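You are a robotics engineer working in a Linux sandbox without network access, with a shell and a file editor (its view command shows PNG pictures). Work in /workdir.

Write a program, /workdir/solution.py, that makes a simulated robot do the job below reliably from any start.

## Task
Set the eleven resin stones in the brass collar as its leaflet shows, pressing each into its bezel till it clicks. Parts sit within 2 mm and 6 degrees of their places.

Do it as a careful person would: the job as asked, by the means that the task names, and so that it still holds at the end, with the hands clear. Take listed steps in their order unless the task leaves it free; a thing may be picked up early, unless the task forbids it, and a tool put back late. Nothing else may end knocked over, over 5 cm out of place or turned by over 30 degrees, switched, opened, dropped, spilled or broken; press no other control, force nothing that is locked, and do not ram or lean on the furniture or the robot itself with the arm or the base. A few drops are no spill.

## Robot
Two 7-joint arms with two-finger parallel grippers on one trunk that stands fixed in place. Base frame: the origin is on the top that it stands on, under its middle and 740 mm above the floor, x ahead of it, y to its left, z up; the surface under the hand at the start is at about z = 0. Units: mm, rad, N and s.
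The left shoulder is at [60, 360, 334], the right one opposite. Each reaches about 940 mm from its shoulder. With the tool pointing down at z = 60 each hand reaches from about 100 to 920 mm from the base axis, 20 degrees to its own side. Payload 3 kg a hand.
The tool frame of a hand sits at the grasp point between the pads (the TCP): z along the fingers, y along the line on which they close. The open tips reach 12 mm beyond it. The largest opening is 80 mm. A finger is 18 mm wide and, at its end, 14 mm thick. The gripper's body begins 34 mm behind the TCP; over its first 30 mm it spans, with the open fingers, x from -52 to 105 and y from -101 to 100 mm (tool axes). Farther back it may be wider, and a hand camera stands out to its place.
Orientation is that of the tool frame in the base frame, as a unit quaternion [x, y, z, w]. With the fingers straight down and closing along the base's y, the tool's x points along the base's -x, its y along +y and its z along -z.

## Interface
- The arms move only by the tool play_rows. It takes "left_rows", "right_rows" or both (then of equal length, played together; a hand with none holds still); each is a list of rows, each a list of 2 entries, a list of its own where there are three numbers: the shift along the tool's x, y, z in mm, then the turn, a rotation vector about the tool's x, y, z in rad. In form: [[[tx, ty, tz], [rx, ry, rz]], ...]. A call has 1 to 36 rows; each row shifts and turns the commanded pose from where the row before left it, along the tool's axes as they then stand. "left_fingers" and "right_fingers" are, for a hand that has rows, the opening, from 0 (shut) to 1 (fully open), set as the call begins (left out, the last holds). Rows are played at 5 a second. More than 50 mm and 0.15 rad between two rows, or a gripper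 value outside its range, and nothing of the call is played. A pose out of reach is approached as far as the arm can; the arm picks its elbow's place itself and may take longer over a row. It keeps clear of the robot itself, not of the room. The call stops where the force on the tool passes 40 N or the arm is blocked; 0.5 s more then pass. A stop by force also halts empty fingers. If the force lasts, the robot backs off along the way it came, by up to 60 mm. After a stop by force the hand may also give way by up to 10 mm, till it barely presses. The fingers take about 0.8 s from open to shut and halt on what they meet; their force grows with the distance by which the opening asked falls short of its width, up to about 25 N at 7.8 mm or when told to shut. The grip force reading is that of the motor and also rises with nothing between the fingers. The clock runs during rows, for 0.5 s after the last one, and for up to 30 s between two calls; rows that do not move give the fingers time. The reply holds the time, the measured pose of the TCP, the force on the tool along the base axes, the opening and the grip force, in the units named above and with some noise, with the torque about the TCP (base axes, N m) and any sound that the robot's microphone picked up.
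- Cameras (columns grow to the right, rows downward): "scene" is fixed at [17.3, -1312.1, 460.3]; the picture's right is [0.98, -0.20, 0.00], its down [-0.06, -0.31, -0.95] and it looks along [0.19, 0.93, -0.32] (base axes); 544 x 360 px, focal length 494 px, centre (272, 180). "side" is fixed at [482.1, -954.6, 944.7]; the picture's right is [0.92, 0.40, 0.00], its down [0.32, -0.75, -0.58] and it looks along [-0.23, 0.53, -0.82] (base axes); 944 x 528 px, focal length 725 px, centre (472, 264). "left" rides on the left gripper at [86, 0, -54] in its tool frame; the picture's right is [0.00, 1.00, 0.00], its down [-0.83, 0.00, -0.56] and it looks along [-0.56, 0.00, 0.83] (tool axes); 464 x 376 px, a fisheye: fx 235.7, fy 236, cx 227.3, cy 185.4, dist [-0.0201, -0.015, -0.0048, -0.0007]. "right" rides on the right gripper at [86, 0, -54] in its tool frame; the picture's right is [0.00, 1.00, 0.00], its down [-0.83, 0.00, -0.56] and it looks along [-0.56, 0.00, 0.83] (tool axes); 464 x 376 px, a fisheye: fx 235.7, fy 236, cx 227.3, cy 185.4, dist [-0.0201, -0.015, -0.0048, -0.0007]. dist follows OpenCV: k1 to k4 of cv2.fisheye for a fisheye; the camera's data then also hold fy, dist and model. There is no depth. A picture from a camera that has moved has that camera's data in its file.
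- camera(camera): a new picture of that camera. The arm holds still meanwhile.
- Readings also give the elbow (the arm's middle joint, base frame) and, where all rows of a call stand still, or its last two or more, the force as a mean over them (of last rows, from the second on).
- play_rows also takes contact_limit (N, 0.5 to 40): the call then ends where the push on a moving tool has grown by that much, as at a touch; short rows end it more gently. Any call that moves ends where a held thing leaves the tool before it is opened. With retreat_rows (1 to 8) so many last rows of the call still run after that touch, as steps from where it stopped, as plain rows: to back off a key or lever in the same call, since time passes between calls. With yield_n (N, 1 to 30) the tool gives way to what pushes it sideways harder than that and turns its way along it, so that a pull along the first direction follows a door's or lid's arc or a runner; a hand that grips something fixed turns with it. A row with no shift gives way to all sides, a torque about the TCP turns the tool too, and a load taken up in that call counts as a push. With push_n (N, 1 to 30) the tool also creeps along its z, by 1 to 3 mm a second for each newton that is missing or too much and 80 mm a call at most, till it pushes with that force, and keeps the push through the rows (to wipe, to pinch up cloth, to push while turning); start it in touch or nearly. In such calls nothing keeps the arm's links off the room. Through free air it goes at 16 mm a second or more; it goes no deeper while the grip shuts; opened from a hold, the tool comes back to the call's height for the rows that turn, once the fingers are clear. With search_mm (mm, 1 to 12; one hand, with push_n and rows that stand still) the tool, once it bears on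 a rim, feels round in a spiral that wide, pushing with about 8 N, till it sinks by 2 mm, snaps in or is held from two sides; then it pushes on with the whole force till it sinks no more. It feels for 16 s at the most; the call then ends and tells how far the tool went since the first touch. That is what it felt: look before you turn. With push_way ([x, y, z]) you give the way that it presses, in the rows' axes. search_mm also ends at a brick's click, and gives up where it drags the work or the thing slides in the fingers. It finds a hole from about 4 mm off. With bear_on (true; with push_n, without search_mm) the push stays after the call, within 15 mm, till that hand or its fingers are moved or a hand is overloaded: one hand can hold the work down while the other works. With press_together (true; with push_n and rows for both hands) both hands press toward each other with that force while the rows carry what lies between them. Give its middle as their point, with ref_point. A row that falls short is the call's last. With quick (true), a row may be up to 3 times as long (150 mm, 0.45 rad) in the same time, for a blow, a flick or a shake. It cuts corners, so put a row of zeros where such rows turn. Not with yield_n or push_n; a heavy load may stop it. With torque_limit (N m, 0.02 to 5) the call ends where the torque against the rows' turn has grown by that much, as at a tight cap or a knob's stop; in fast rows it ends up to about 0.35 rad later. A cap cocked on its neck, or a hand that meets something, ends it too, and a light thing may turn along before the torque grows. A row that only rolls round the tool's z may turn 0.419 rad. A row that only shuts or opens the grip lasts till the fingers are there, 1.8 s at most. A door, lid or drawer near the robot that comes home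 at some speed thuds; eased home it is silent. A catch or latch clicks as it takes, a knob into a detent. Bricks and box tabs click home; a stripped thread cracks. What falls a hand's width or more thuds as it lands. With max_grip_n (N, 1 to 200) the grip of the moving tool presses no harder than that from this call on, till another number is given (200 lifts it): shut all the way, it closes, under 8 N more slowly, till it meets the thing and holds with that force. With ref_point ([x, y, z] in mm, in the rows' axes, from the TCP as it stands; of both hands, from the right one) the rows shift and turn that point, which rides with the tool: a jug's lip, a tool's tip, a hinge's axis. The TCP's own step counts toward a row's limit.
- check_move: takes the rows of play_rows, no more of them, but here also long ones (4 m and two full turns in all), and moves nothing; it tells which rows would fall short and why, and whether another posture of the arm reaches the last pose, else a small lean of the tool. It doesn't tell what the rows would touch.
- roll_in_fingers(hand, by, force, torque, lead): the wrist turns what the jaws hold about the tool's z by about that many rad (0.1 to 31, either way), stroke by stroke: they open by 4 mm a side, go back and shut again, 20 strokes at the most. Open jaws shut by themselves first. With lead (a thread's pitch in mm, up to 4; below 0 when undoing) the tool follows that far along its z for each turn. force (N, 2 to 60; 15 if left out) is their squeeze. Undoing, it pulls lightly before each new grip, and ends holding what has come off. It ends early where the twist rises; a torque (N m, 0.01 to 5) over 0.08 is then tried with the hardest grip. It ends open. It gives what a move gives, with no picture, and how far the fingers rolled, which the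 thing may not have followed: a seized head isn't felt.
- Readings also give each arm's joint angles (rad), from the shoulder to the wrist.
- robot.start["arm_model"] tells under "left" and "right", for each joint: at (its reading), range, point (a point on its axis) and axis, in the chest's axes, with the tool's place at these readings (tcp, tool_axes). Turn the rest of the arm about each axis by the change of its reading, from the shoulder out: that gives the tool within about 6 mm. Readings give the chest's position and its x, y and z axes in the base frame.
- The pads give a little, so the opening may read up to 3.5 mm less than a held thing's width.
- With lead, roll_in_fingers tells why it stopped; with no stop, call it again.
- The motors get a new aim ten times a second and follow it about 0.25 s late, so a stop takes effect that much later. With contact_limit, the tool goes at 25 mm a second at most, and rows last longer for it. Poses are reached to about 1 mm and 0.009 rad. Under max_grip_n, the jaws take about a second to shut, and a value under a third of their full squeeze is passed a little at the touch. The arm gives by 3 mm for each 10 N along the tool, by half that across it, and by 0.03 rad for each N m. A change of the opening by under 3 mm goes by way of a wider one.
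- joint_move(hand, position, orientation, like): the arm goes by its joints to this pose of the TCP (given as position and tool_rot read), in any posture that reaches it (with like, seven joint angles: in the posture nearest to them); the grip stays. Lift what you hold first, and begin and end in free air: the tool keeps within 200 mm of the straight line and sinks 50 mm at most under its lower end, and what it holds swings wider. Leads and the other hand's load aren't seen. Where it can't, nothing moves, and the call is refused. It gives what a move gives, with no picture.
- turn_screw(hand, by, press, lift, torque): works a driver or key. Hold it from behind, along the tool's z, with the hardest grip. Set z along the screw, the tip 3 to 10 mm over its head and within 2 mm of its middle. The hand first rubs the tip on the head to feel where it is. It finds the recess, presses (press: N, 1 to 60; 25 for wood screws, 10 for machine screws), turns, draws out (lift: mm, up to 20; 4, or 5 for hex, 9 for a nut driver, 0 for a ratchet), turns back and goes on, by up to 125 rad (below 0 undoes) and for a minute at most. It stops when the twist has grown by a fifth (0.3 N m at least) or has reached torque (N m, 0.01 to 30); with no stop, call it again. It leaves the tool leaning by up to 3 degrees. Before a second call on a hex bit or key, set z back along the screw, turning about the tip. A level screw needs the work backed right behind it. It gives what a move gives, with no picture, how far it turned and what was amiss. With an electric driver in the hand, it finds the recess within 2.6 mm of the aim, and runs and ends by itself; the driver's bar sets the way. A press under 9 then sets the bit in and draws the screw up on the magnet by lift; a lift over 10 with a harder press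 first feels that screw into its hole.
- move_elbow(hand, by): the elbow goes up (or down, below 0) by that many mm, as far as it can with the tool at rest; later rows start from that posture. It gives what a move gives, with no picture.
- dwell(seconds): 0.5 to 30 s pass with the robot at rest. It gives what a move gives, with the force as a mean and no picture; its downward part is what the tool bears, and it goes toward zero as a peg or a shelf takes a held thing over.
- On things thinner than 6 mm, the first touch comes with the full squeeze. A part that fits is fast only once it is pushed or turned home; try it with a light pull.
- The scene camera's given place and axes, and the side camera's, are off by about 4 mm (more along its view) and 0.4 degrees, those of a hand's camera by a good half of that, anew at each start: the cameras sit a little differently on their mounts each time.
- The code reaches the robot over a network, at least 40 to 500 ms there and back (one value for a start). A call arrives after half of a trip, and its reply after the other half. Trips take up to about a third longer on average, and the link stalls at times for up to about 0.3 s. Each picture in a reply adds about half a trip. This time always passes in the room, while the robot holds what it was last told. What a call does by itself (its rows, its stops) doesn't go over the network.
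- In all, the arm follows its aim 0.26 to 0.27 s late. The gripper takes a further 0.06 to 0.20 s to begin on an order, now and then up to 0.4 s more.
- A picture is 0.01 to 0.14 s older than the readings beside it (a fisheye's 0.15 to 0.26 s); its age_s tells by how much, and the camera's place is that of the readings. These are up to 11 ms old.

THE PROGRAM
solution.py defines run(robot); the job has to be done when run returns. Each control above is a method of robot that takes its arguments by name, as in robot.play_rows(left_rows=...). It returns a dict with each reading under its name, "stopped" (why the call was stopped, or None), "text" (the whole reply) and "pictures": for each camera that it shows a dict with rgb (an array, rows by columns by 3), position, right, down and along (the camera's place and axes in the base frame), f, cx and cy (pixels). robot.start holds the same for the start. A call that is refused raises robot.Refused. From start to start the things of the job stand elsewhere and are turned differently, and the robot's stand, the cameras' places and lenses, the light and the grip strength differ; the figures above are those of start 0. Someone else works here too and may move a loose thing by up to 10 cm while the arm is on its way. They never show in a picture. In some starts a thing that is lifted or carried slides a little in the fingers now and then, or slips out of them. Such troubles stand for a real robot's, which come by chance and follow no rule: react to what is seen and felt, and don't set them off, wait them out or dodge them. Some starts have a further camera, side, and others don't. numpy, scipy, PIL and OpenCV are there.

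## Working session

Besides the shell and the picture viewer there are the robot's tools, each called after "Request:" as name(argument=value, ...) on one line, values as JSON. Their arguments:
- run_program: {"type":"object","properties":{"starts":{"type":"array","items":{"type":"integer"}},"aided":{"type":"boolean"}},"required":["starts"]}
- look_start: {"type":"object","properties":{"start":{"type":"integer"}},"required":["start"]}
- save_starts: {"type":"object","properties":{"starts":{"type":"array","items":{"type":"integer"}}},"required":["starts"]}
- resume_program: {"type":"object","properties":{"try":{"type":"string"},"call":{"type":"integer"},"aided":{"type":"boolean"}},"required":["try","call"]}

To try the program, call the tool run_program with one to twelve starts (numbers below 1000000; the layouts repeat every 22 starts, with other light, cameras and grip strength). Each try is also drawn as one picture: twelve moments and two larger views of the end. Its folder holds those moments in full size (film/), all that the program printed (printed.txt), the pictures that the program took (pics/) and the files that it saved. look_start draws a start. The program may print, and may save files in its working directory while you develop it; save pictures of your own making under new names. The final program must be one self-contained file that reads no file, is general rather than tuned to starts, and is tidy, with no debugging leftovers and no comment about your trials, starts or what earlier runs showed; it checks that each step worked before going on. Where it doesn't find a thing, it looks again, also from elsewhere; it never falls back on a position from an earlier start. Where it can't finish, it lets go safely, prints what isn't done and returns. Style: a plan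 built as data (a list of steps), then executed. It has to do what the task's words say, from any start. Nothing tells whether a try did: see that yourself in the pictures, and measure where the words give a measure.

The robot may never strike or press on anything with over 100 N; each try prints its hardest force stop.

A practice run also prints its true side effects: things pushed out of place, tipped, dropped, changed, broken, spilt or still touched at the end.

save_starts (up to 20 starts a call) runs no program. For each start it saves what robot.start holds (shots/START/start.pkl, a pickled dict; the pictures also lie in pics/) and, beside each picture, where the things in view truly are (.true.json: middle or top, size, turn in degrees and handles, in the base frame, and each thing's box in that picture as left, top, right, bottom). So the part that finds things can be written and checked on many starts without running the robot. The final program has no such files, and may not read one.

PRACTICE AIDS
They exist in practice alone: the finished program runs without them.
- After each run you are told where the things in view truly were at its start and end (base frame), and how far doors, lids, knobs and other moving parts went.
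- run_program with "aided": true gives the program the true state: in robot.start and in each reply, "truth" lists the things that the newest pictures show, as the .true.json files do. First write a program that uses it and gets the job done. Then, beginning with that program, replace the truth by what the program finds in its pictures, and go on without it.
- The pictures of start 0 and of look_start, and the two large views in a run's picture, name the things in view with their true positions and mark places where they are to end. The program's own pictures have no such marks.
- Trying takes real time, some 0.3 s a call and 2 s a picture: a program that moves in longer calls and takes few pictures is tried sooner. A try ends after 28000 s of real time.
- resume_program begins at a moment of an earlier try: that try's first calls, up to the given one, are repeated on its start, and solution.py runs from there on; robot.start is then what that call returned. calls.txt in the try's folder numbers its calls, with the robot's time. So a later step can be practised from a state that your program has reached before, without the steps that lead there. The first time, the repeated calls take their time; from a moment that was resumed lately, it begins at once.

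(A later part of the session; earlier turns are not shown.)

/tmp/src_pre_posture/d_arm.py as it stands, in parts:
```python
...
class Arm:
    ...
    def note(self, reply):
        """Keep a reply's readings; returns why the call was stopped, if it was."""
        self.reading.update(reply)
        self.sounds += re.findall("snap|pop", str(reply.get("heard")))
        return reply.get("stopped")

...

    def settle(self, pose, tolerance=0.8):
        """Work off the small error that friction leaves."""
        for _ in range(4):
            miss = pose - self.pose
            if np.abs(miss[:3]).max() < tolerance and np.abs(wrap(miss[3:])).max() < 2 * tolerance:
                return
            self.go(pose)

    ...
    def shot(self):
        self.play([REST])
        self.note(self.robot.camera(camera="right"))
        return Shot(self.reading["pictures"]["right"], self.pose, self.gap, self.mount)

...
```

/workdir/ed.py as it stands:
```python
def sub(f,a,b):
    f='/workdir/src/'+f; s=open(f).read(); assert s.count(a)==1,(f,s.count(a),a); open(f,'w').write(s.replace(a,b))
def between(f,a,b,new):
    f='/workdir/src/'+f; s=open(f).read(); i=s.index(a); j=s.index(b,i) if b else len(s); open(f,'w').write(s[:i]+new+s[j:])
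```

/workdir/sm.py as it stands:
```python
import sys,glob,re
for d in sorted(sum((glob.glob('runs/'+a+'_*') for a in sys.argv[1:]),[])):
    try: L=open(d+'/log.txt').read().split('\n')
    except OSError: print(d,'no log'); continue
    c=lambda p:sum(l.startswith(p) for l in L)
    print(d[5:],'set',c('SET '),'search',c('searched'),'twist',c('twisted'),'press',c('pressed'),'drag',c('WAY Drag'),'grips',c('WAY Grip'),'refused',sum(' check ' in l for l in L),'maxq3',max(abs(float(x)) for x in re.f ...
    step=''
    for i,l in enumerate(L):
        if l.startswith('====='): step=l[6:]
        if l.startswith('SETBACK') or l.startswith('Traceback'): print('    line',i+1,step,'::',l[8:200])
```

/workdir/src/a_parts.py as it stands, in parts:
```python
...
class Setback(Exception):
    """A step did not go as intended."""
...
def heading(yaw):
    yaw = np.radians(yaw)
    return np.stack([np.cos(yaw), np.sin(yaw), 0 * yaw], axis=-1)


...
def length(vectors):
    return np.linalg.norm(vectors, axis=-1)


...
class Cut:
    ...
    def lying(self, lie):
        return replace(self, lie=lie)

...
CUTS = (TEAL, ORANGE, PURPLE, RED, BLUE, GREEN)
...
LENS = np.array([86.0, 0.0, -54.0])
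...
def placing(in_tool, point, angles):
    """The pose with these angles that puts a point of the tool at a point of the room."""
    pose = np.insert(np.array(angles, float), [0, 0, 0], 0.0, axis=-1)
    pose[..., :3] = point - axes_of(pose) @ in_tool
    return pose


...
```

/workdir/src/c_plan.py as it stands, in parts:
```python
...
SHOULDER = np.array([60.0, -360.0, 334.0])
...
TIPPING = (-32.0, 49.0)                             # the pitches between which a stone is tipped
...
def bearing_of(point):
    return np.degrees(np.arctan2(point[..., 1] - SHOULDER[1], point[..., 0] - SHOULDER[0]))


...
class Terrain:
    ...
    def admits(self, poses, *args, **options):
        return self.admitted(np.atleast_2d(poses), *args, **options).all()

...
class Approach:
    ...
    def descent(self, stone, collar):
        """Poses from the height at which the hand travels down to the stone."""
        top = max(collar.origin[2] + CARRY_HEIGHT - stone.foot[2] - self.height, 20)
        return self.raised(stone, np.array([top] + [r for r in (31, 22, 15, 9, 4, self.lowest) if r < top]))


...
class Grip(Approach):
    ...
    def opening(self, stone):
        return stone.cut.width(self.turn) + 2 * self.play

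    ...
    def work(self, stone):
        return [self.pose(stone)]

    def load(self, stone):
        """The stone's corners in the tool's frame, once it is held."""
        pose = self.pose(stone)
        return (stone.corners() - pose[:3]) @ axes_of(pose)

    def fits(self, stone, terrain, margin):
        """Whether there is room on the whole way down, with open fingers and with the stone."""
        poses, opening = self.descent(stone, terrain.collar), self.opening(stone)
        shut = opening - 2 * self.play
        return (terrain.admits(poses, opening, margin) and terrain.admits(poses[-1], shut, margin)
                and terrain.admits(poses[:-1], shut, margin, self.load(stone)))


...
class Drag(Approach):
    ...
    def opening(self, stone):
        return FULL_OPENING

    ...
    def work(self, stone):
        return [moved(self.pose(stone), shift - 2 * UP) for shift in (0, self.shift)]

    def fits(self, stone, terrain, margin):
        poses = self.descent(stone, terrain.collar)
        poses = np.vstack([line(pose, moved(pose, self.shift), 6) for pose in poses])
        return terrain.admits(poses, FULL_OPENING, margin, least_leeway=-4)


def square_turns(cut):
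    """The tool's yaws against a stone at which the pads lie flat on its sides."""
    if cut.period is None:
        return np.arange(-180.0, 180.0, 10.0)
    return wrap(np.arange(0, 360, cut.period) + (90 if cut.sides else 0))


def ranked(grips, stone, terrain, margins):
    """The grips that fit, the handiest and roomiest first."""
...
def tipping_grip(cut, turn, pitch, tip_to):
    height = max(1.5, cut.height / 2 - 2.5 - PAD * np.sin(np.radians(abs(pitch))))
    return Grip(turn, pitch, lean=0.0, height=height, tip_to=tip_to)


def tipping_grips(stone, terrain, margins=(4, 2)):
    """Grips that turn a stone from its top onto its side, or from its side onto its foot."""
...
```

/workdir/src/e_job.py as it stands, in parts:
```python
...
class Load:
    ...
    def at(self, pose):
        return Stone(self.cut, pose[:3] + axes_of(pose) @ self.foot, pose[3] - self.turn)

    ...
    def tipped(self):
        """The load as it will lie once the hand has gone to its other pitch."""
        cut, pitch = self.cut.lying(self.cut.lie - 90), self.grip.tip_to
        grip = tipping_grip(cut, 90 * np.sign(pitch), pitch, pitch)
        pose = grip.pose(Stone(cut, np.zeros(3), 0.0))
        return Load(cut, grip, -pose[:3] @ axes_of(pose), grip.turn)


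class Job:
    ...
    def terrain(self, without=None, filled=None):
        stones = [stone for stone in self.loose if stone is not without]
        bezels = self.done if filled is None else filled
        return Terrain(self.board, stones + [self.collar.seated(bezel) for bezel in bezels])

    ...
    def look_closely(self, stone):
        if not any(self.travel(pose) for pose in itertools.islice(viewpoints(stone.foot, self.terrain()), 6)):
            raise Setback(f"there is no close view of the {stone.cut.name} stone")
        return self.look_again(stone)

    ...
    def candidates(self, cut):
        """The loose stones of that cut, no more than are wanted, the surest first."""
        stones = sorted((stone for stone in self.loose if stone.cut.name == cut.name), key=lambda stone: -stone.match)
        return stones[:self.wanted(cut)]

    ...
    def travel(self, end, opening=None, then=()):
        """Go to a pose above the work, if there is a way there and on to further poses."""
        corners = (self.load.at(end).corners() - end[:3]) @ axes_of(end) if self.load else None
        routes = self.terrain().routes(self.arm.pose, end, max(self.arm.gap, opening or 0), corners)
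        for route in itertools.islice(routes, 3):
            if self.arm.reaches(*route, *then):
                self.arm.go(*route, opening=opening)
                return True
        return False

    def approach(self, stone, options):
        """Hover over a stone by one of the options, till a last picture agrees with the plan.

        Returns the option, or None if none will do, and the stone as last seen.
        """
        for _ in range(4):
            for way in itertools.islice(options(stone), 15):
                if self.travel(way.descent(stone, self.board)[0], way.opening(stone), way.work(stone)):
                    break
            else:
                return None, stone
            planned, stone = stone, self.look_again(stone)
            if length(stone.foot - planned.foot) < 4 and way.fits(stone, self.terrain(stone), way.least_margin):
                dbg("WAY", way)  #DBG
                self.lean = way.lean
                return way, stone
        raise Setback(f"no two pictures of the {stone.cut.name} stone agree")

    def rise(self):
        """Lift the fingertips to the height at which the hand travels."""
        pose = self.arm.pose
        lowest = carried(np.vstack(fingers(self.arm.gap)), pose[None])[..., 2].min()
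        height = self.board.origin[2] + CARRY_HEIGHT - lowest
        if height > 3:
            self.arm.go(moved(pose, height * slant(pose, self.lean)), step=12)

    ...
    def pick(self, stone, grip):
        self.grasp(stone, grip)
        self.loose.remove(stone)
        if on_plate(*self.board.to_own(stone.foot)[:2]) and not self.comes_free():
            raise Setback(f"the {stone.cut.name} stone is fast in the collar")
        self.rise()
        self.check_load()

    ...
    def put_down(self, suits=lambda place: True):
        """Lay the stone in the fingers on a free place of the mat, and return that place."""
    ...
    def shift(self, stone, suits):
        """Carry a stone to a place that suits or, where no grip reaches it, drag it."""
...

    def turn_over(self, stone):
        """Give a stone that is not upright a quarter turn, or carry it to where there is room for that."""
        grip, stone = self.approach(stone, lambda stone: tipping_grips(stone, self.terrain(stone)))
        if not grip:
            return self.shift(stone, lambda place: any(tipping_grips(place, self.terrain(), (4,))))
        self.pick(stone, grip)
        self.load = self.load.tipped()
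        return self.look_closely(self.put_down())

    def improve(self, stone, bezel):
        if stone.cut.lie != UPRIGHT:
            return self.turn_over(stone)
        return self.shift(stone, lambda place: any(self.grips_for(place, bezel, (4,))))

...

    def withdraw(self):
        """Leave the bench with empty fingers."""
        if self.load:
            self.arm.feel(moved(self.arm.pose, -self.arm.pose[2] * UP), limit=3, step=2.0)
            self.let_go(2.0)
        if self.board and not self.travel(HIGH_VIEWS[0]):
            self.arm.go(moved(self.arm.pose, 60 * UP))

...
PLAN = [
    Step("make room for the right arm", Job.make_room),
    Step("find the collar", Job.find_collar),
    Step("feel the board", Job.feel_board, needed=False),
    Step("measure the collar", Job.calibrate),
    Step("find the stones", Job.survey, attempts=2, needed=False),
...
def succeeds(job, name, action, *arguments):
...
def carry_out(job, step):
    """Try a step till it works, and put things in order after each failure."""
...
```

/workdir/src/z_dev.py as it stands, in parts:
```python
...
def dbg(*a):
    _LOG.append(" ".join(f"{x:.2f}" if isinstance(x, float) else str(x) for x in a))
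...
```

View /workdir/v/a.png

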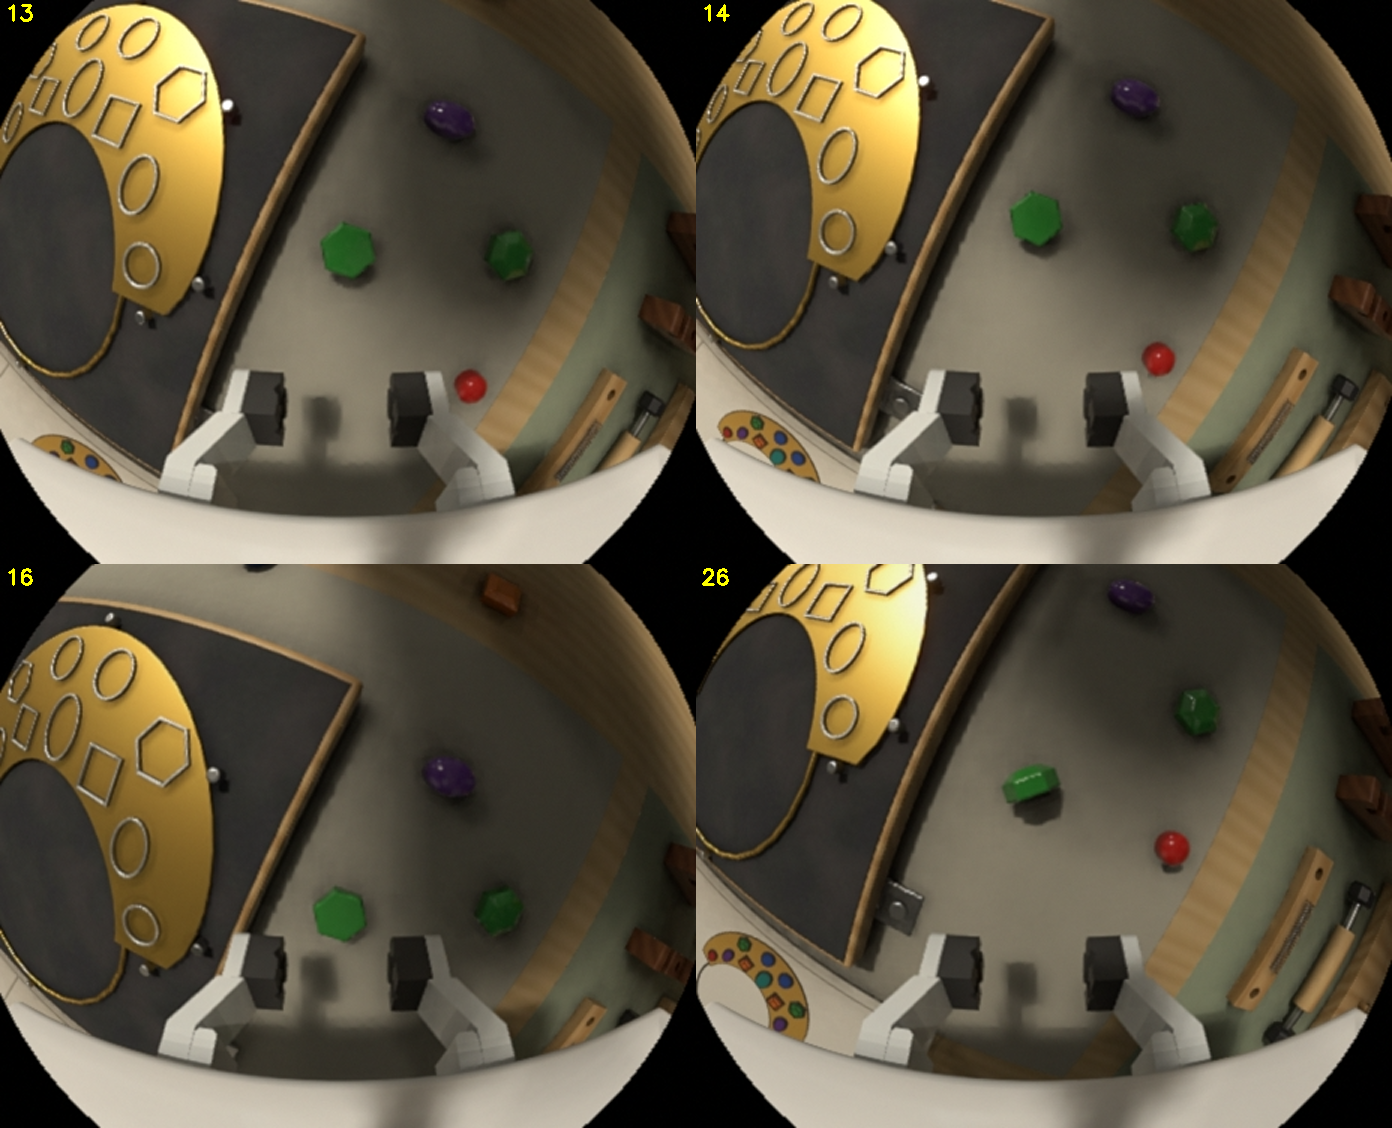

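```bash
cd /workdir && python sm.py 024 025 026 | grep maxq3 && cat ed.py && python - <<'EOF'
from ed import *
between('e_job.py','    def turn_over(self, stone):','    def improve(self, stone, bezel):','''    def turn_over(self, stone):
        """Give a stone that is not upright a quarter turn, or carry it to where there is room for that."""
        grip = self.first_way(stone, tipping_grips(stone, self.terrain(stone)))
        if not grip:
            return self.shift(stone, lambda place: any(tipping_grips(place, self.terrain(), (4,))))
        self.pick(stone, grip)
        self.load = self.load.tipped()
        return self.look_closely(self.put_down())

''')
between('e_job.py','    def approach(self, stone, options):','    def rise(self):','''    def first_way(self, stone, ways):
        """Hover over a stone by the first of the ways that the arm can go; returns it, or None."""
        for way in itertools.islice(ways, 15):
            if self.travel(way.descent(stone, self.board)[0], way.opening(stone), way.work(stone)):
                self.lean = way.lean
                return way
        return None

    def approach(self, stone, options):
        """Hover over a stone by one of the options, till a last picture agrees with the plan.

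        Returns the option, or None if none will do, and the stone as last seen.
        """
        for _ in range(4):
            way = self.first_way(stone, options(stone))
            if not way:
                return None, stone
            planned, stone = stone, self.look_again(stone)
            if length(stone.foot - planned.foot) < 4 and way.fits(stone, self.terrain(stone), way.least_margin):
                dbg("WAY", way)  #DBG
                return way, stone
        raise Setback(f"no two pictures of the {stone.cut.name} stone agree")

''')
sub('e_job.py','''        corners = (self.load.at(end)''','''        self.arm.raise_elbow()
        corners = (self.load.at(end)''')
sub('d_arm.py','''    def settle(self''','''    def raise_elbow(self):
        """Bring the elbow back on top if it has swung out to the side."""
        if abs(self.reading["right_joint angles"][2]) > 0.9:
            self.note(self.robot.move_elbow(hand="right", by=200))

    def settle(self''')
EOF
cat > exp2.py <<'EOF'


def run(robot):
    job = Job(robot); arm = job.arm
    for step in PLAN[:5]:
        carry_out(job, step)
    def true_of(stone):
        T = [t for t in _TRUTH["now"] if t["name"].endswith("stone") and stone.cut.name in t["name"]]
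        return min(T, key=lambda t: length(np.array(t["centre"]) - stone.foot)) if T else {"tilt": -1}
    again = Job.look_again
    def look_again(self, stone):
        found = again(self, stone)
        if true_of(found)["tilt"] > 150: found.cut = found.cut.lying(180)
        return found
    Job.look_again = look_again
    def views(stone):
        for twist, off, h in ((0, 0, 160), (-40, 55, 150), (30, 100, 150)):
            b = bearing_of(stone.foot) + twist
            pose = placing(LENS, np.r_[(stone.foot - off * heading(b))[:2], h], (b, 25, 0))
            if job.terrain().admits(pose, arm.gap, 4) and job.travel(pose):
                arm.shot(); dbg("VIEW", stone.cut.name, len(_PICS) - 1, true_of(stone))
    for cut in CUTS:
        try:
            stone = max(job.candidates(cut), key=lambda s: length(s.foot - SHOULDER))
            stone = job.look_closely(stone)
            for n in range(2):      # knock it over on purpose
                if stone.cut.lie == 180: break
                def options(s, margins=(4, 2)):
                    if s.cut.lie == 90: ways = [(-90, *TIPPING), (90, *TIPPING[::-1])]
                    else: ways = [(t, *p) for t in ((-90, 90) if s.cut.oval else square_turns(s.cut)) for p in (TIPPING, TIPPING[::-1])]
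                    return ranked([tipping_grip(s.cut, *w) for w in ways], s, job.terrain(s), margins)
                for _ in range(3):
                    grip = job.first_way(stone, options(stone))
                    if grip: break
                    stone = job.shift(stone, lambda place: any(options(place, (4,))))
                else: raise Setback("no tipping grip")
                lie = stone.cut.lie
                job.pick(stone, grip)
                job.load = replace(job.load, cut=cut.lying(180 if lie == 0 else 270)).tipped()
                stone = job.look_closely(job.put_down())
                dbg("EXP knocked", cut.name, n, "lie", stone.cut.lie, "true", true_of(stone)["tilt"])
                views(stone)
                stone = job.look_closely(stone)
            for n in range(6):
                if stone.cut.lie == 0: break
                stone = job.turn_over(stone)
                dbg("EXP back", cut.name, n, "lie", stone.cut.lie, "true", true_of(stone)["tilt"])
            views(stone)
        except Setback as e:
            print(cut.name, e); dbg("SETBACK", e); succeeds(job, "recover", Job.recover)
    succeeds(job, "withdraw", Job.withdraw)
EOF
./mkexp.sh
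```

```text
024_start25 set 0 search 0 twist 0 press 0 drag 2 grips 6 refused 0 maxq3 0.5 real time 375
024_start28 set 11 search 2 twist 0 press 11 drag 1 grips 14 refused 1 maxq3 0.6 real time 499
024_start30 set 1 search 1 twist 0 press 1 drag 3 grips 11 refused 0 maxq3 0.5 real time 689
024_start34 set 11 search 1 twist 0 press 12 drag 3 grips 15 refused 2 maxq3 0.9 real time 613
024_start37 set 11 search 2 twist 0 press 11 drag 4 grips 12 refused 1 maxq3 0.8 real time 543
024_start42 set 11 search 8 twist 0 press 11 drag 1 grips 14 refused 1 maxq3 0.6 real time 525
025_start30 set 6 search 5 twist 0 press 1 drag 2 grips 10 refused 0 maxq3 0.4 real time 597
025_start42 set 7 search 8 twist 0 press 0 drag 1 grips 13 refused 0 maxq3 0.6 real time 638
026_start28 set 0 search 0 twist 0 press 0 drag 1 grips 4 refused 3 maxq3 1.7 real time 236
def sub(f,a,b):
    f='/workdir/src/'+f; s=open(f).read(); assert s.count(a)==1,(f,s.count(a),a); open(f,'w').write(s.replace(a,b))
def between(f,a,b,new):
    f='/workdir/src/'+f; s=open(f).read(); i=s.index(a); j=s.index(b,i) if b else len(s); open(f,'w').write(s[:i]+new+s[j:])
```

Request:
run_program(starts=[28,41], aided=true)

```text
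start 28: the program ran to its end; ended at 1140 s after 753 calls; force stops 0; side effects: none; picture: runs/027_start28/film.png
truly, at the start (base frame, mm): oval teal stone middle [362.0, -638.0, 6.0], turned -40.0 degrees; square orange stone middle [147.0, -230.0, 6.0], turned -84.0 degrees; square orange stone middle [309.0, -591.0, 6.0], turned -143.0 degrees; oval purple stone middle [334.0, -541.0, 6.0], turned -53.0 degrees; oval purple stone middle [248.0, -216.0, 6.0], turned -170.0 degrees; round red stone middle [205.0, -519.0, 6.0], turned -114.0 degrees; round red stone middle [402.0, -192.0, 6.0], turned -74.0 degrees; round blue stone middle [180.0, -349.0, 6.0], turned -100.0 degrees; round blue stone middle [179.0, -578.0, 6.0], turned -110.0 degrees; six-sided green stone middle [354.0, -236.0, 6.0], turned -63.0 degrees; six-sided green stone middle [290.0, -163.0, 6.0], turned -51.0 degrees; vial stopper middle [95.0, -814.0, 9.0], turned 90.0 degrees; orange bead vial middle [170.0, -785.0, 23.0], turned -90.0 degrees; vial stopper middle [95.0, -870.0, 9.0], turned 90.0 degrees; green bead vial middle [170.0, -845.0, 23.0], turned -90.0 degrees; teal bead vial middle [230.0, -785.0, 23.0], turned -90.0 degrees
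truly, at the end (base frame, mm): oval teal stone middle [342.0, -633.0, 6.0], turned -138.0 degrees; square orange stone middle [147.0, -230.0, 6.0], turned -84.0 degrees; square orange stone middle [322.0, -558.0, 6.0], turned -37.0 degrees; oval purple stone middle [411.0, -550.0, 6.0], turned -168.0 degrees; oval purple stone middle [248.0, -216.0, 6.0], turned -170.0 degrees; round red stone middle [205.0, -519.0, 6.0], turned -114.0 degrees; round red stone middle [379.0, -167.0, 8.0], turned 118.0 degrees; round blue stone middle [180.0, -349.0, 6.0], turned -100.0 degrees; round blue stone middle [267.0, -651.0, 6.0], turned -14.0 degrees; six-sided green stone middle [336.0, -227.0, 6.0], turned -81.0 degrees; six-sided green stone middle [290.0, -163.0, 6.0], turned -51.0 degrees; brass collar middle [358.0, -390.0, 23.0], turned -90.0 degrees; collar leaflet middle [591.0, -424.0, 133.0], turned -92.0 degrees; loom leaflet middle [614.0, 205.0, 133.0], turned -90.0 degrees; comb bar middle [365.0, -50.0, 10.0], turned -90.0 degrees; white bead pot middle [475.0, 263.0, 16.0], turned -90.0 degrees
purple stopped in row 12 (right hand): the held thing left the tool; the commanded pose is now the measured one
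red the arm stopped 29 mm short

start 41: the program ran to its end; ended at 829 s after 542 calls; force stops 0; side effects: none; picture: runs/027_start41/film.png
truly, at the start (base frame, mm): oval teal stone middle [382.0, -444.0, 6.0], turned -58.0 degrees; square orange stone middle [354.0, -13.0, 6.0], turned -52.0 degrees; square orange stone middle [317.0, -407.0, 6.0], turned -113.0 degrees; oval purple stone middle [296.0, -348.0, 6.0], turned -80.0 degrees; oval purple stone middle [161.0, 44.0, 6.0], turned -162.0 degrees; round red stone middle [107.0, -257.0, 6.0], turned -68.0 degrees; round red stone middle [239.0, -28.0, 6.0], turned -78.0 degrees; round blue stone middle [201.0, -140.0, 6.0], turned -62.0 degrees; round blue stone middle [182.0, -284.0, 6.0], turned -105.0 degrees; six-sided green stone middle [436.0, 0.0, 6.0], turned -81.0 degrees; six-sided green stone middle [167.0, -57.0, 6.0], turned -45.0 degrees; collar leaflet middle [602.0, -175.0, 133.0], turned -87.0 degrees; clasp tin middle [290.0, -585.0, 9.0], turned -90.0 degrees; teal bead vial middle [230.0, -585.0, 23.0], turned -90.0 degrees; purple bead vial middle [290.0, -645.0, 23.0], turned -90.0 degrees; orange bead vial middle [170.0, -585.0, 23.0], turned -90.0 degrees
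truly, at the end (base frame, mm): 
teal the fingers shut to 0 mm on the teal stone
purple the fingers shut to 0 mm on the purple stone
red stopped in row 23 (right hand): the held thing left the tool; the commanded pose is now the measured one
blue the fingers shut to 0 mm on the blue stone
```

```bash
cd /workdir && for d in runs/027*; do echo $d; grep -n "EXP\|SETBACK\|move_elbow\|Traceback" $d/log.txt | cut -c1-150; done; python sm.py 027 | grep maxq3
```

```text
runs/027_start28
74:EXP knocked teal 0 lie 90 true 92
138:EXP knocked teal 1 lie 180 true 172
179:EXP back teal 0 lie 180 true 172
202:EXP back teal 1 lie 90 true 92
227:EXP back teal 2 lie 90 true 92
248:EXP back teal 3 lie 0 true 0
286:EXP knocked orange 0 lie 90 true 90
348:EXP knocked orange 1 lie 180 true 180
385:EXP back orange 0 lie 90 true 90
410:EXP back orange 1 lie 90 true 90
431:EXP back orange 2 lie 0 true 0
499:SETBACK stopped in row 12 (right hand): the held thing left the tool; the commanded pose is now the measured one
543:EXP knocked red 0 lie 90 true 91
591:SETBACK the arm stopped 29 mm short
635:EXP knocked blue 0 lie 180 true 171
674:EXP back blue 0 lie 90 true 91
707:EXP back blue 1 lie 0 true 0
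746:EXP knocked green 0 lie 180 true 180
787:EXP back green 0 lie 90 true 90
809:EXP back green 1 lie 0 true 0
runs/027_start41
71:EXP knocked teal 0 lie 90 true 92
133:EXP knocked teal 1 lie 180 true 172
155:SETBACK the fingers shut to 0 mm on the teal stone
196:EXP knocked orange 0 lie 90 true 90
257:EXP knocked orange 1 lie 0 true -1
334:SETBACK the fingers shut to 0 mm on the purple stone
373:EXP knocked red 0 lie 90 true -1
413:SETBACK stopped in row 23 (right hand): the held thing left the tool; the commanded pose is now the measured one
436:SETBACK the fingers shut to 0 mm on the blue stone
475:EXP knocked green 0 lie 0 true -1
535:EXP knocked green 1 lie 90 true -1
573:EXP back green 0 lie 0 true -1
027_start28 set 0 search 0 twist 0 press 0 drag 2 grips 7 refused 0 maxq3 1.4 real time 859
027_start41 set 0 search 0 twist 0 press 0 drag 2 grips 4 refused 0 maxq3 1.3 real time 569
```

```bash
cd /workdir && sed -n '138,248p' runs/027_start28/log.txt | grep -v "rows=1 \|picture" | cut -c1-190
```

```text
EXP knocked teal 1 lie 180 true 172
  #130 rows=4 t178 [ 380.2 -671.6   74.5  -43.8   25.1    0.1] F[ 0.3 -0.1  0.2] g38.1 q3 -0.4 
VIEW teal 21 {'name': 'oval teal stone', 'centre': [344.0, -632.0, 6.0], 'size': [22.0, 30.0, 13.0], 'yaw': -154.0, 'tilt': 172, 'foot_top_z': [-2.0, 14.0]}
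  #134 rows=9 t182 [ 345.8 -632.9   66.2  -83.8   24.8   -0.2] F[ 0.   0.3 -0.3] g38.1 q3 -0.4 
VIEW teal 22 {'name': 'oval teal stone', 'centre': [344.0, -632.0, 6.0], 'size': [22.0, 30.0, 13.0], 'yaw': -154.0, 'tilt': 172, 'foot_top_z': [-2.0, 14.0]}
  #138 rows=12 t186 [ 299.7 -620.    64.   -13.8   24.7    0.2] F[ 0.1 -0.1 -0.2] g38.1 q3 -0.4 
VIEW teal 23 {'name': 'oval teal stone', 'centre': [344.0, -632.0, 6.0], 'size': [22.0, 30.0, 13.0], 'yaw': -154.0, 'tilt': 172, 'foot_top_z': [-2.0, 14.0]}
  #142 rows=7 t189 [ 360.1 -647.1   69.1  -43.8   24.9   -0.2] F[-0.  -0.1  0.1] g38.1 q3 -0.4 
saw ['te[ 342.9 -631.9]116/1.00', 'or[ 307.6 -590.4]38/1.00', 'pu[ 400.9 -534.5]43/0.79'] of 11
look teal [ 342.9 -631.9    1.3] minus truth [-1.1  0.1  1.3] 0.50 1.00 lie 0 tilt 172
  #146 rows=7 fingers=0.35 t193 [ 350.  -645.    66.   -63.8   20.     0.1] F[ 0.1  0.4 -0.1] g27.9 q3 -0.4 
saw ['te[ 342.9 -632.6]114/1.00', 'or[ 307.6 -590.5]37/1.00', 'pu[ 400.9 -534.7]42/0.75'] of 11
look teal [ 342.9 -632.6    1.3] minus truth [-1.1 -0.6  1.3] -2.03 1.00 lie 0 tilt 172
WAY Grip(turn=np.float64(0.0), pitch=20, lean=1.0, play=3.0, height=3.0, lowest=0.0, tip_to=None)
  #149 rows=2 t196 [ 343.9 -636.2   32.4  -65.8   20.2   -0. ] F[ 0.1 -0.1  0.6] g27.9 q3 -0.4 
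  #150 rows=9 contact_limit=5 t198 [ 343.4 -631.6   19.6  -66.3   20.1   -0. ] F[-0.1 -0.1  0.1] g27.9 q3 -0.3 
  #151 rows=2 t199 [ 342.6 -631.2   18.4  -66.3   20.2    0. ] F[-0.5 -0.1  0.7] g27.9 q3 -0.3 
  #152 rows=4 fingers=0.0 t201 [ 342.5 -631.3   18.4  -66.    20.    -0.2] F[-0.  -0.2 -0.1] g20.3 q3 -0.3 
  #153 rows=6 t202 [ 350.  -648.1   67.2  -66.    20.    -0.2] F[ 0.3  0.3 -0.6] g20.2 q3 -0.4 
  #155 rows=17 t208 [ 391.4 -624.7   65.5   39.1   19.9   -0.3] F[ 0.2  0.1 -0.2] g20.2 q3 -0.4 
saw ['or[ 307.8 -590.9]38/0.94'] of 10
  #158 rows=4 t210 [ 380.5 -632.3   28.2   39.6   20.     0.1] F[ 0.3 -0.5  0.6] g20.2 q3 -0.4 
  #159 rows=13 contact_limit=3 t213 [ 379.  -636.6   18.3   39.3   20.    -0.1] F[-0.2 -0.5  0.2] g20.2 q3 -0.4 stopped in row 12 (right hand): the force on the tool changed by as much as wa
  #160 rows=4 fingers=0.35 t215 [ 379.  -636.6   18.3   39.3   20.    -0.1] F[ 0.1 -0.2  0.2] g28.4 q3 -0.4 
  #161 rows=6 t217 [ 391.1 -625.4   66.7   39.3   20.    -0.1] F[ 0.9 -0.5 -0.8] g28.4 q3 -0.4 
saw ['te[ 378.8 -635.2]41/1.00', 'or[ 307.7 -590.8]37/0.79'] of 11
look teal [ 378.8 -635.2    1.3] minus truth [-1.2  0.8  1.3] -1.21 1.00 lie 0 tilt 172
EXP back teal 0 lie 180 true 172
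  #165 rows=21 fingers=0.47 t225 [ 375.5 -629.2   65.7  -49.3  -31.9    0.1] F[-0.3 -0.1  0.2] g38.3 q3 -1.1 
  #166 rows=2 t226 [ 373.5 -632.7   33.4  -49.2  -31.9    0. ] F[ 1.   0.5 -0.3] g38.3 q3 -1.0 
  #167 rows=2 t227 [ 375.  -629.2   31.8  -49.2  -32.1   -0.4] F[-0.3  0.1 -0.1] g38.3 q3 -1.0 
  #168 rows=2 t228 [ 374.7 -630.2   31.6  -49.2  -32.3    0.4] F[ 0.7  0.5 -0.1] g38.3 q3 -1.0 
  #169 rows=8 contact_limit=5 t230 [ 375.6 -630.    17.3  -49.2  -31.9    0. ] F[ 0.1 -0.6  0.1] g38.3 q3 -1.0 
  #170 rows=4 fingers=0.0 t232 [ 375.6 -630.    17.2  -49.2  -31.9    0. ] F[-0.1 -0.2 -0.3] g28.3 q3 -1.0 
  #171 rows=6 t234 [ 375.5 -631.3   65.2  -49.2  -31.9    0. ] F[0.9 0.3 0.1] g28.3 q3 -1.1 
  #172 by=200 t236 [ 375.6 -631.7   65.4  -49.3  -31.9    0.1] F[-0.1 -0.7  0.4] g28.3 q3 -0.9 right hand out of reach, approached as far as the arm can: row 1
  #174 rows=24 t241 [ 347.4 -627.7   67.2   35.4   49.2   -0.2] F[-0.  -0.2  0.1] g28.3 q3 -1.0 
saw [] of 10
  #177 rows=4 t244 [ 346.7 -629.1   27.8   35.4   48.8   -0. ] F[-0.3 -0.6 -0.2] g28.3 q3 -0.9 
  #178 rows=13 contact_limit=3 t247 [ 347.4 -630.4   19.8   35.4   49.     0.4] F[ 1.1 -0.4  0.3] g28.3 q3 -0.9 stopped in row 10 (right hand): the force on the tool changed by as much as wa
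  #179 rows=4 fingers=0.47 t248 [ 347.4 -630.4   19.8   35.4   49.     0.4] F[-0.   0.1  0.1] g38.5 q3 -0.9 
  #180 rows=5 t250 [ 345.7 -629.8   66.9   35.4   49.     0.4] F[-0.7  0.3 -0.9] g38.5 q3 -1.0 
  #181 by=200 t251 [ 345.6 -630.1   66.6   35.4   49.     0.4] F[ 0.   0.6 -0.3] g38.5 q3 -0.6 right hand out of reach, approached as far as the arm can: row 1
  #183 rows=17 t256 [ 357.9 -652.9   70.3  -44.5   24.9   -0.1] F[-0.1  0.  -0.3] g38.5 q3 -0.6 
saw ['or[ 307.6 -590.7]38/1.00', 'te90[ 340.9 -635.6]299/0.94', 'pu[ 400.9 -534.8]44/0.79'] of 11
look teal [ 340.9 -635.6    1.3] minus truth [-2.1  0.4 -3.7] 98.86 0.94 lie 90 tilt 92
EXP back teal 1 lie 90 true 92
  #187 rows=6 fingers=0.24 t260 [ 348.5 -648.7   65.3  -60.9   20.1    0.2] F[-0.1 -0.1 -0.1] g19.3 q3 -0.6 
saw ['or[ 307.4 -590.6]37/1.00', 'te90[ 340.5 -635.5]299/0.90', 'pu[ 400.7 -534.6]42/0.75'] of 11
look teal [ 340.5 -635.5    1.3] minus truth [-2.5  0.5 -3.7] 98.59 0.90 lie 90 tilt 92
WAY Grip(turn=np.float64(0.0), pitch=20, lean=1.0, play=3.0, height=3.0, lowest=0.0, tip_to=None)
  #190 rows=2 t262 [ 342.4 -637.5   31.   -61.7   19.7   -0.2] F[-0.6 -0.3  0. ] g19.3 q3 -0.5 
  #191 rows=2 t263 [ 342.4 -638.3   33.2  -61.3   20.     0.2] F[-0.4  0.5  0.7] g19.3 q3 -0.5 
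  #192 rows=9 contact_limit=5 t265 [ 339.5 -635.    20.5  -61.3   20.     0.2] F[-0.4  0.6 -0.1] g19.3 q3 -0.5 
  #193 rows=2 t266 [ 339.6 -634.5   18.3  -61.7   20.3   -0.1] F[ 0.2 -0.3 -0.2] g19.3 q3 -0.5 
  #194 rows=4 fingers=0.0 t268 [ 339.6 -634.5   18.2  -61.7   20.3   -0.1] F[ 0.1 -0.   0.1] g11.4 q3 -0.5 
  #195 rows=6 t270 [ 347.3 -649.2   64.7  -61.7   20.3   -0.1] F[-0.3 -0.2 -0.5] g11.4 q3 -0.6 
  #197 rows=5 t273 [ 388.9 -629.4   65.1  -58.7   19.6    0.1] F[ 0.3  0.1 -0.1] g11.4 q3 -0.5 
saw ['or[ 307.6 -590.6]37/0.98', 'pu[ 400.8 -534.7]43/0.85'] of 10
  #200 rows=4 t276 [ 380.8 -614.9   30.6  -58.1   20.    -0.2] F[-0.3  0.1 -0.4] g11.4 q3 -0.5 
  #201 rows=16 contact_limit=3 t279 [ 380.3 -615.2   18.4  -59.2   20.4    0.2] F[ 0.1 -0.3  1.1] g11.4 q3 -0.5 stopped in row 16 (right hand): the force on the tool changed by as much as wa
  #202 rows=4 fingers=0.24 t281 [ 380.3 -615.2   18.3  -59.2   20.4    0.2] F[-0.2 -0.1 -0.1] g19.4 q3 -0.5 
  #203 rows=6 t283 [ 388.8 -631.    67.7  -59.2   20.4    0.2] F[-0.2 -0.8  0.2] g19.4 q3 -0.5 
saw ['te90[ 377.4 -613.7]302/0.98', 'or[ 307.7 -590.7]37/0.98', 'pu[ 400.9 -534.8]43/0.85'] of 11
look teal [ 377.4 -613.7    1.3] minus truth [-1.6 -0.7 -3.7] -98.30 0.98 lie 90 tilt 92
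EXP back teal 2 lie 90 true 92
  #207 rows=19 fingers=0.47 t288 [ 375.9 -613.5   63.1   31.5  -10.    -0.3] F[0.3 0.  0.3] g38.3 q3 0.1 
  #208 rows=2 t290 [ 374.7 -615.7   33.3   31.6  -10.1    0.4] F[-0.5  0.   0. ] g38.3 q3 0.2 
  #209 rows=2 t290 [ 375.6 -614.5   36.3   32.1   -9.7    0.1] F[ 0.3 -0.2 -0.4] g38.3 q3 0.1 
  #210 rows=9 contact_limit=5 t293 [ 376.1 -614.6   22.9   31.5  -10.    -0.3] F[-0.5  0.3  0.4] g38.3 q3 0.2 
  #211 rows=2 t294 [ 376.  -614.7   21.9   31.4  -10.4   -0.1] F[ 0.2  0.2 -0.9] g38.3 q3 0.2 
  #212 rows=4 fingers=0.0 t295 [ 376.  -614.8   21.4   31.6  -10.2    0.2] F[ 0.1  0.1 -0. ] g28.2 q3 0.2 
  #213 rows=5 t297 [ 375.9 -612.1   65.    31.6  -10.2    0.3] F[-0.3 -0.6  0. ] g28.2 q3 0.1 
  #215 rows=11 t300 [ 347.  -631.6   66.    35.6   49.3   -0.2] F[ 0.   0.1 -0.2] g28.2 q3 -0.7 
saw [] of 10
  #218 rows=4 t303 [ 348.4 -629.5   27.3   35.6   48.8    0. ] F[-0.2  0.1  0.3] g28.2 q3 -0.6 
  #219 rows=13 contact_limit=3 t306 [ 345.9 -630.8   18.2   35.7   48.8    0. ] F[0.2 0.7 0.2] g28.2 q3 -0.6 stopped in row 12 (right hand): the force on the tool changed by as much as was a
  #220 rows=4 fingers=0.47 t307 [ 345.9 -630.8   18.1   35.7   48.8    0. ] F[ 0.2 -0.   0. ] g38.3 q3 -0.6 
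  #221 rows=5 t309 [ 345.9 -630.3   68.1   35.7   48.8    0. ] F[-0.5  0.   0.1] g38.3 q3 -0.7 
  #223 rows=16 t313 [ 357.2 -651.1   68.4  -44.6   25.2   -0.4] F[ 0.4 -0.1  0.1] g38.3 q3 -0.6 
saw ['te[ 339.9 -633.2]133/1.00', 'or[ 307.4 -590.5]38/1.00', 'pu[ 400.6 -534.7]43/0.79'] of 11
look teal [ 339.9 -633.2    1.3] minus truth [-2.1 -0.2  1.3] 1.10 1.00
EXP back teal 3 lie 0 true 0
```

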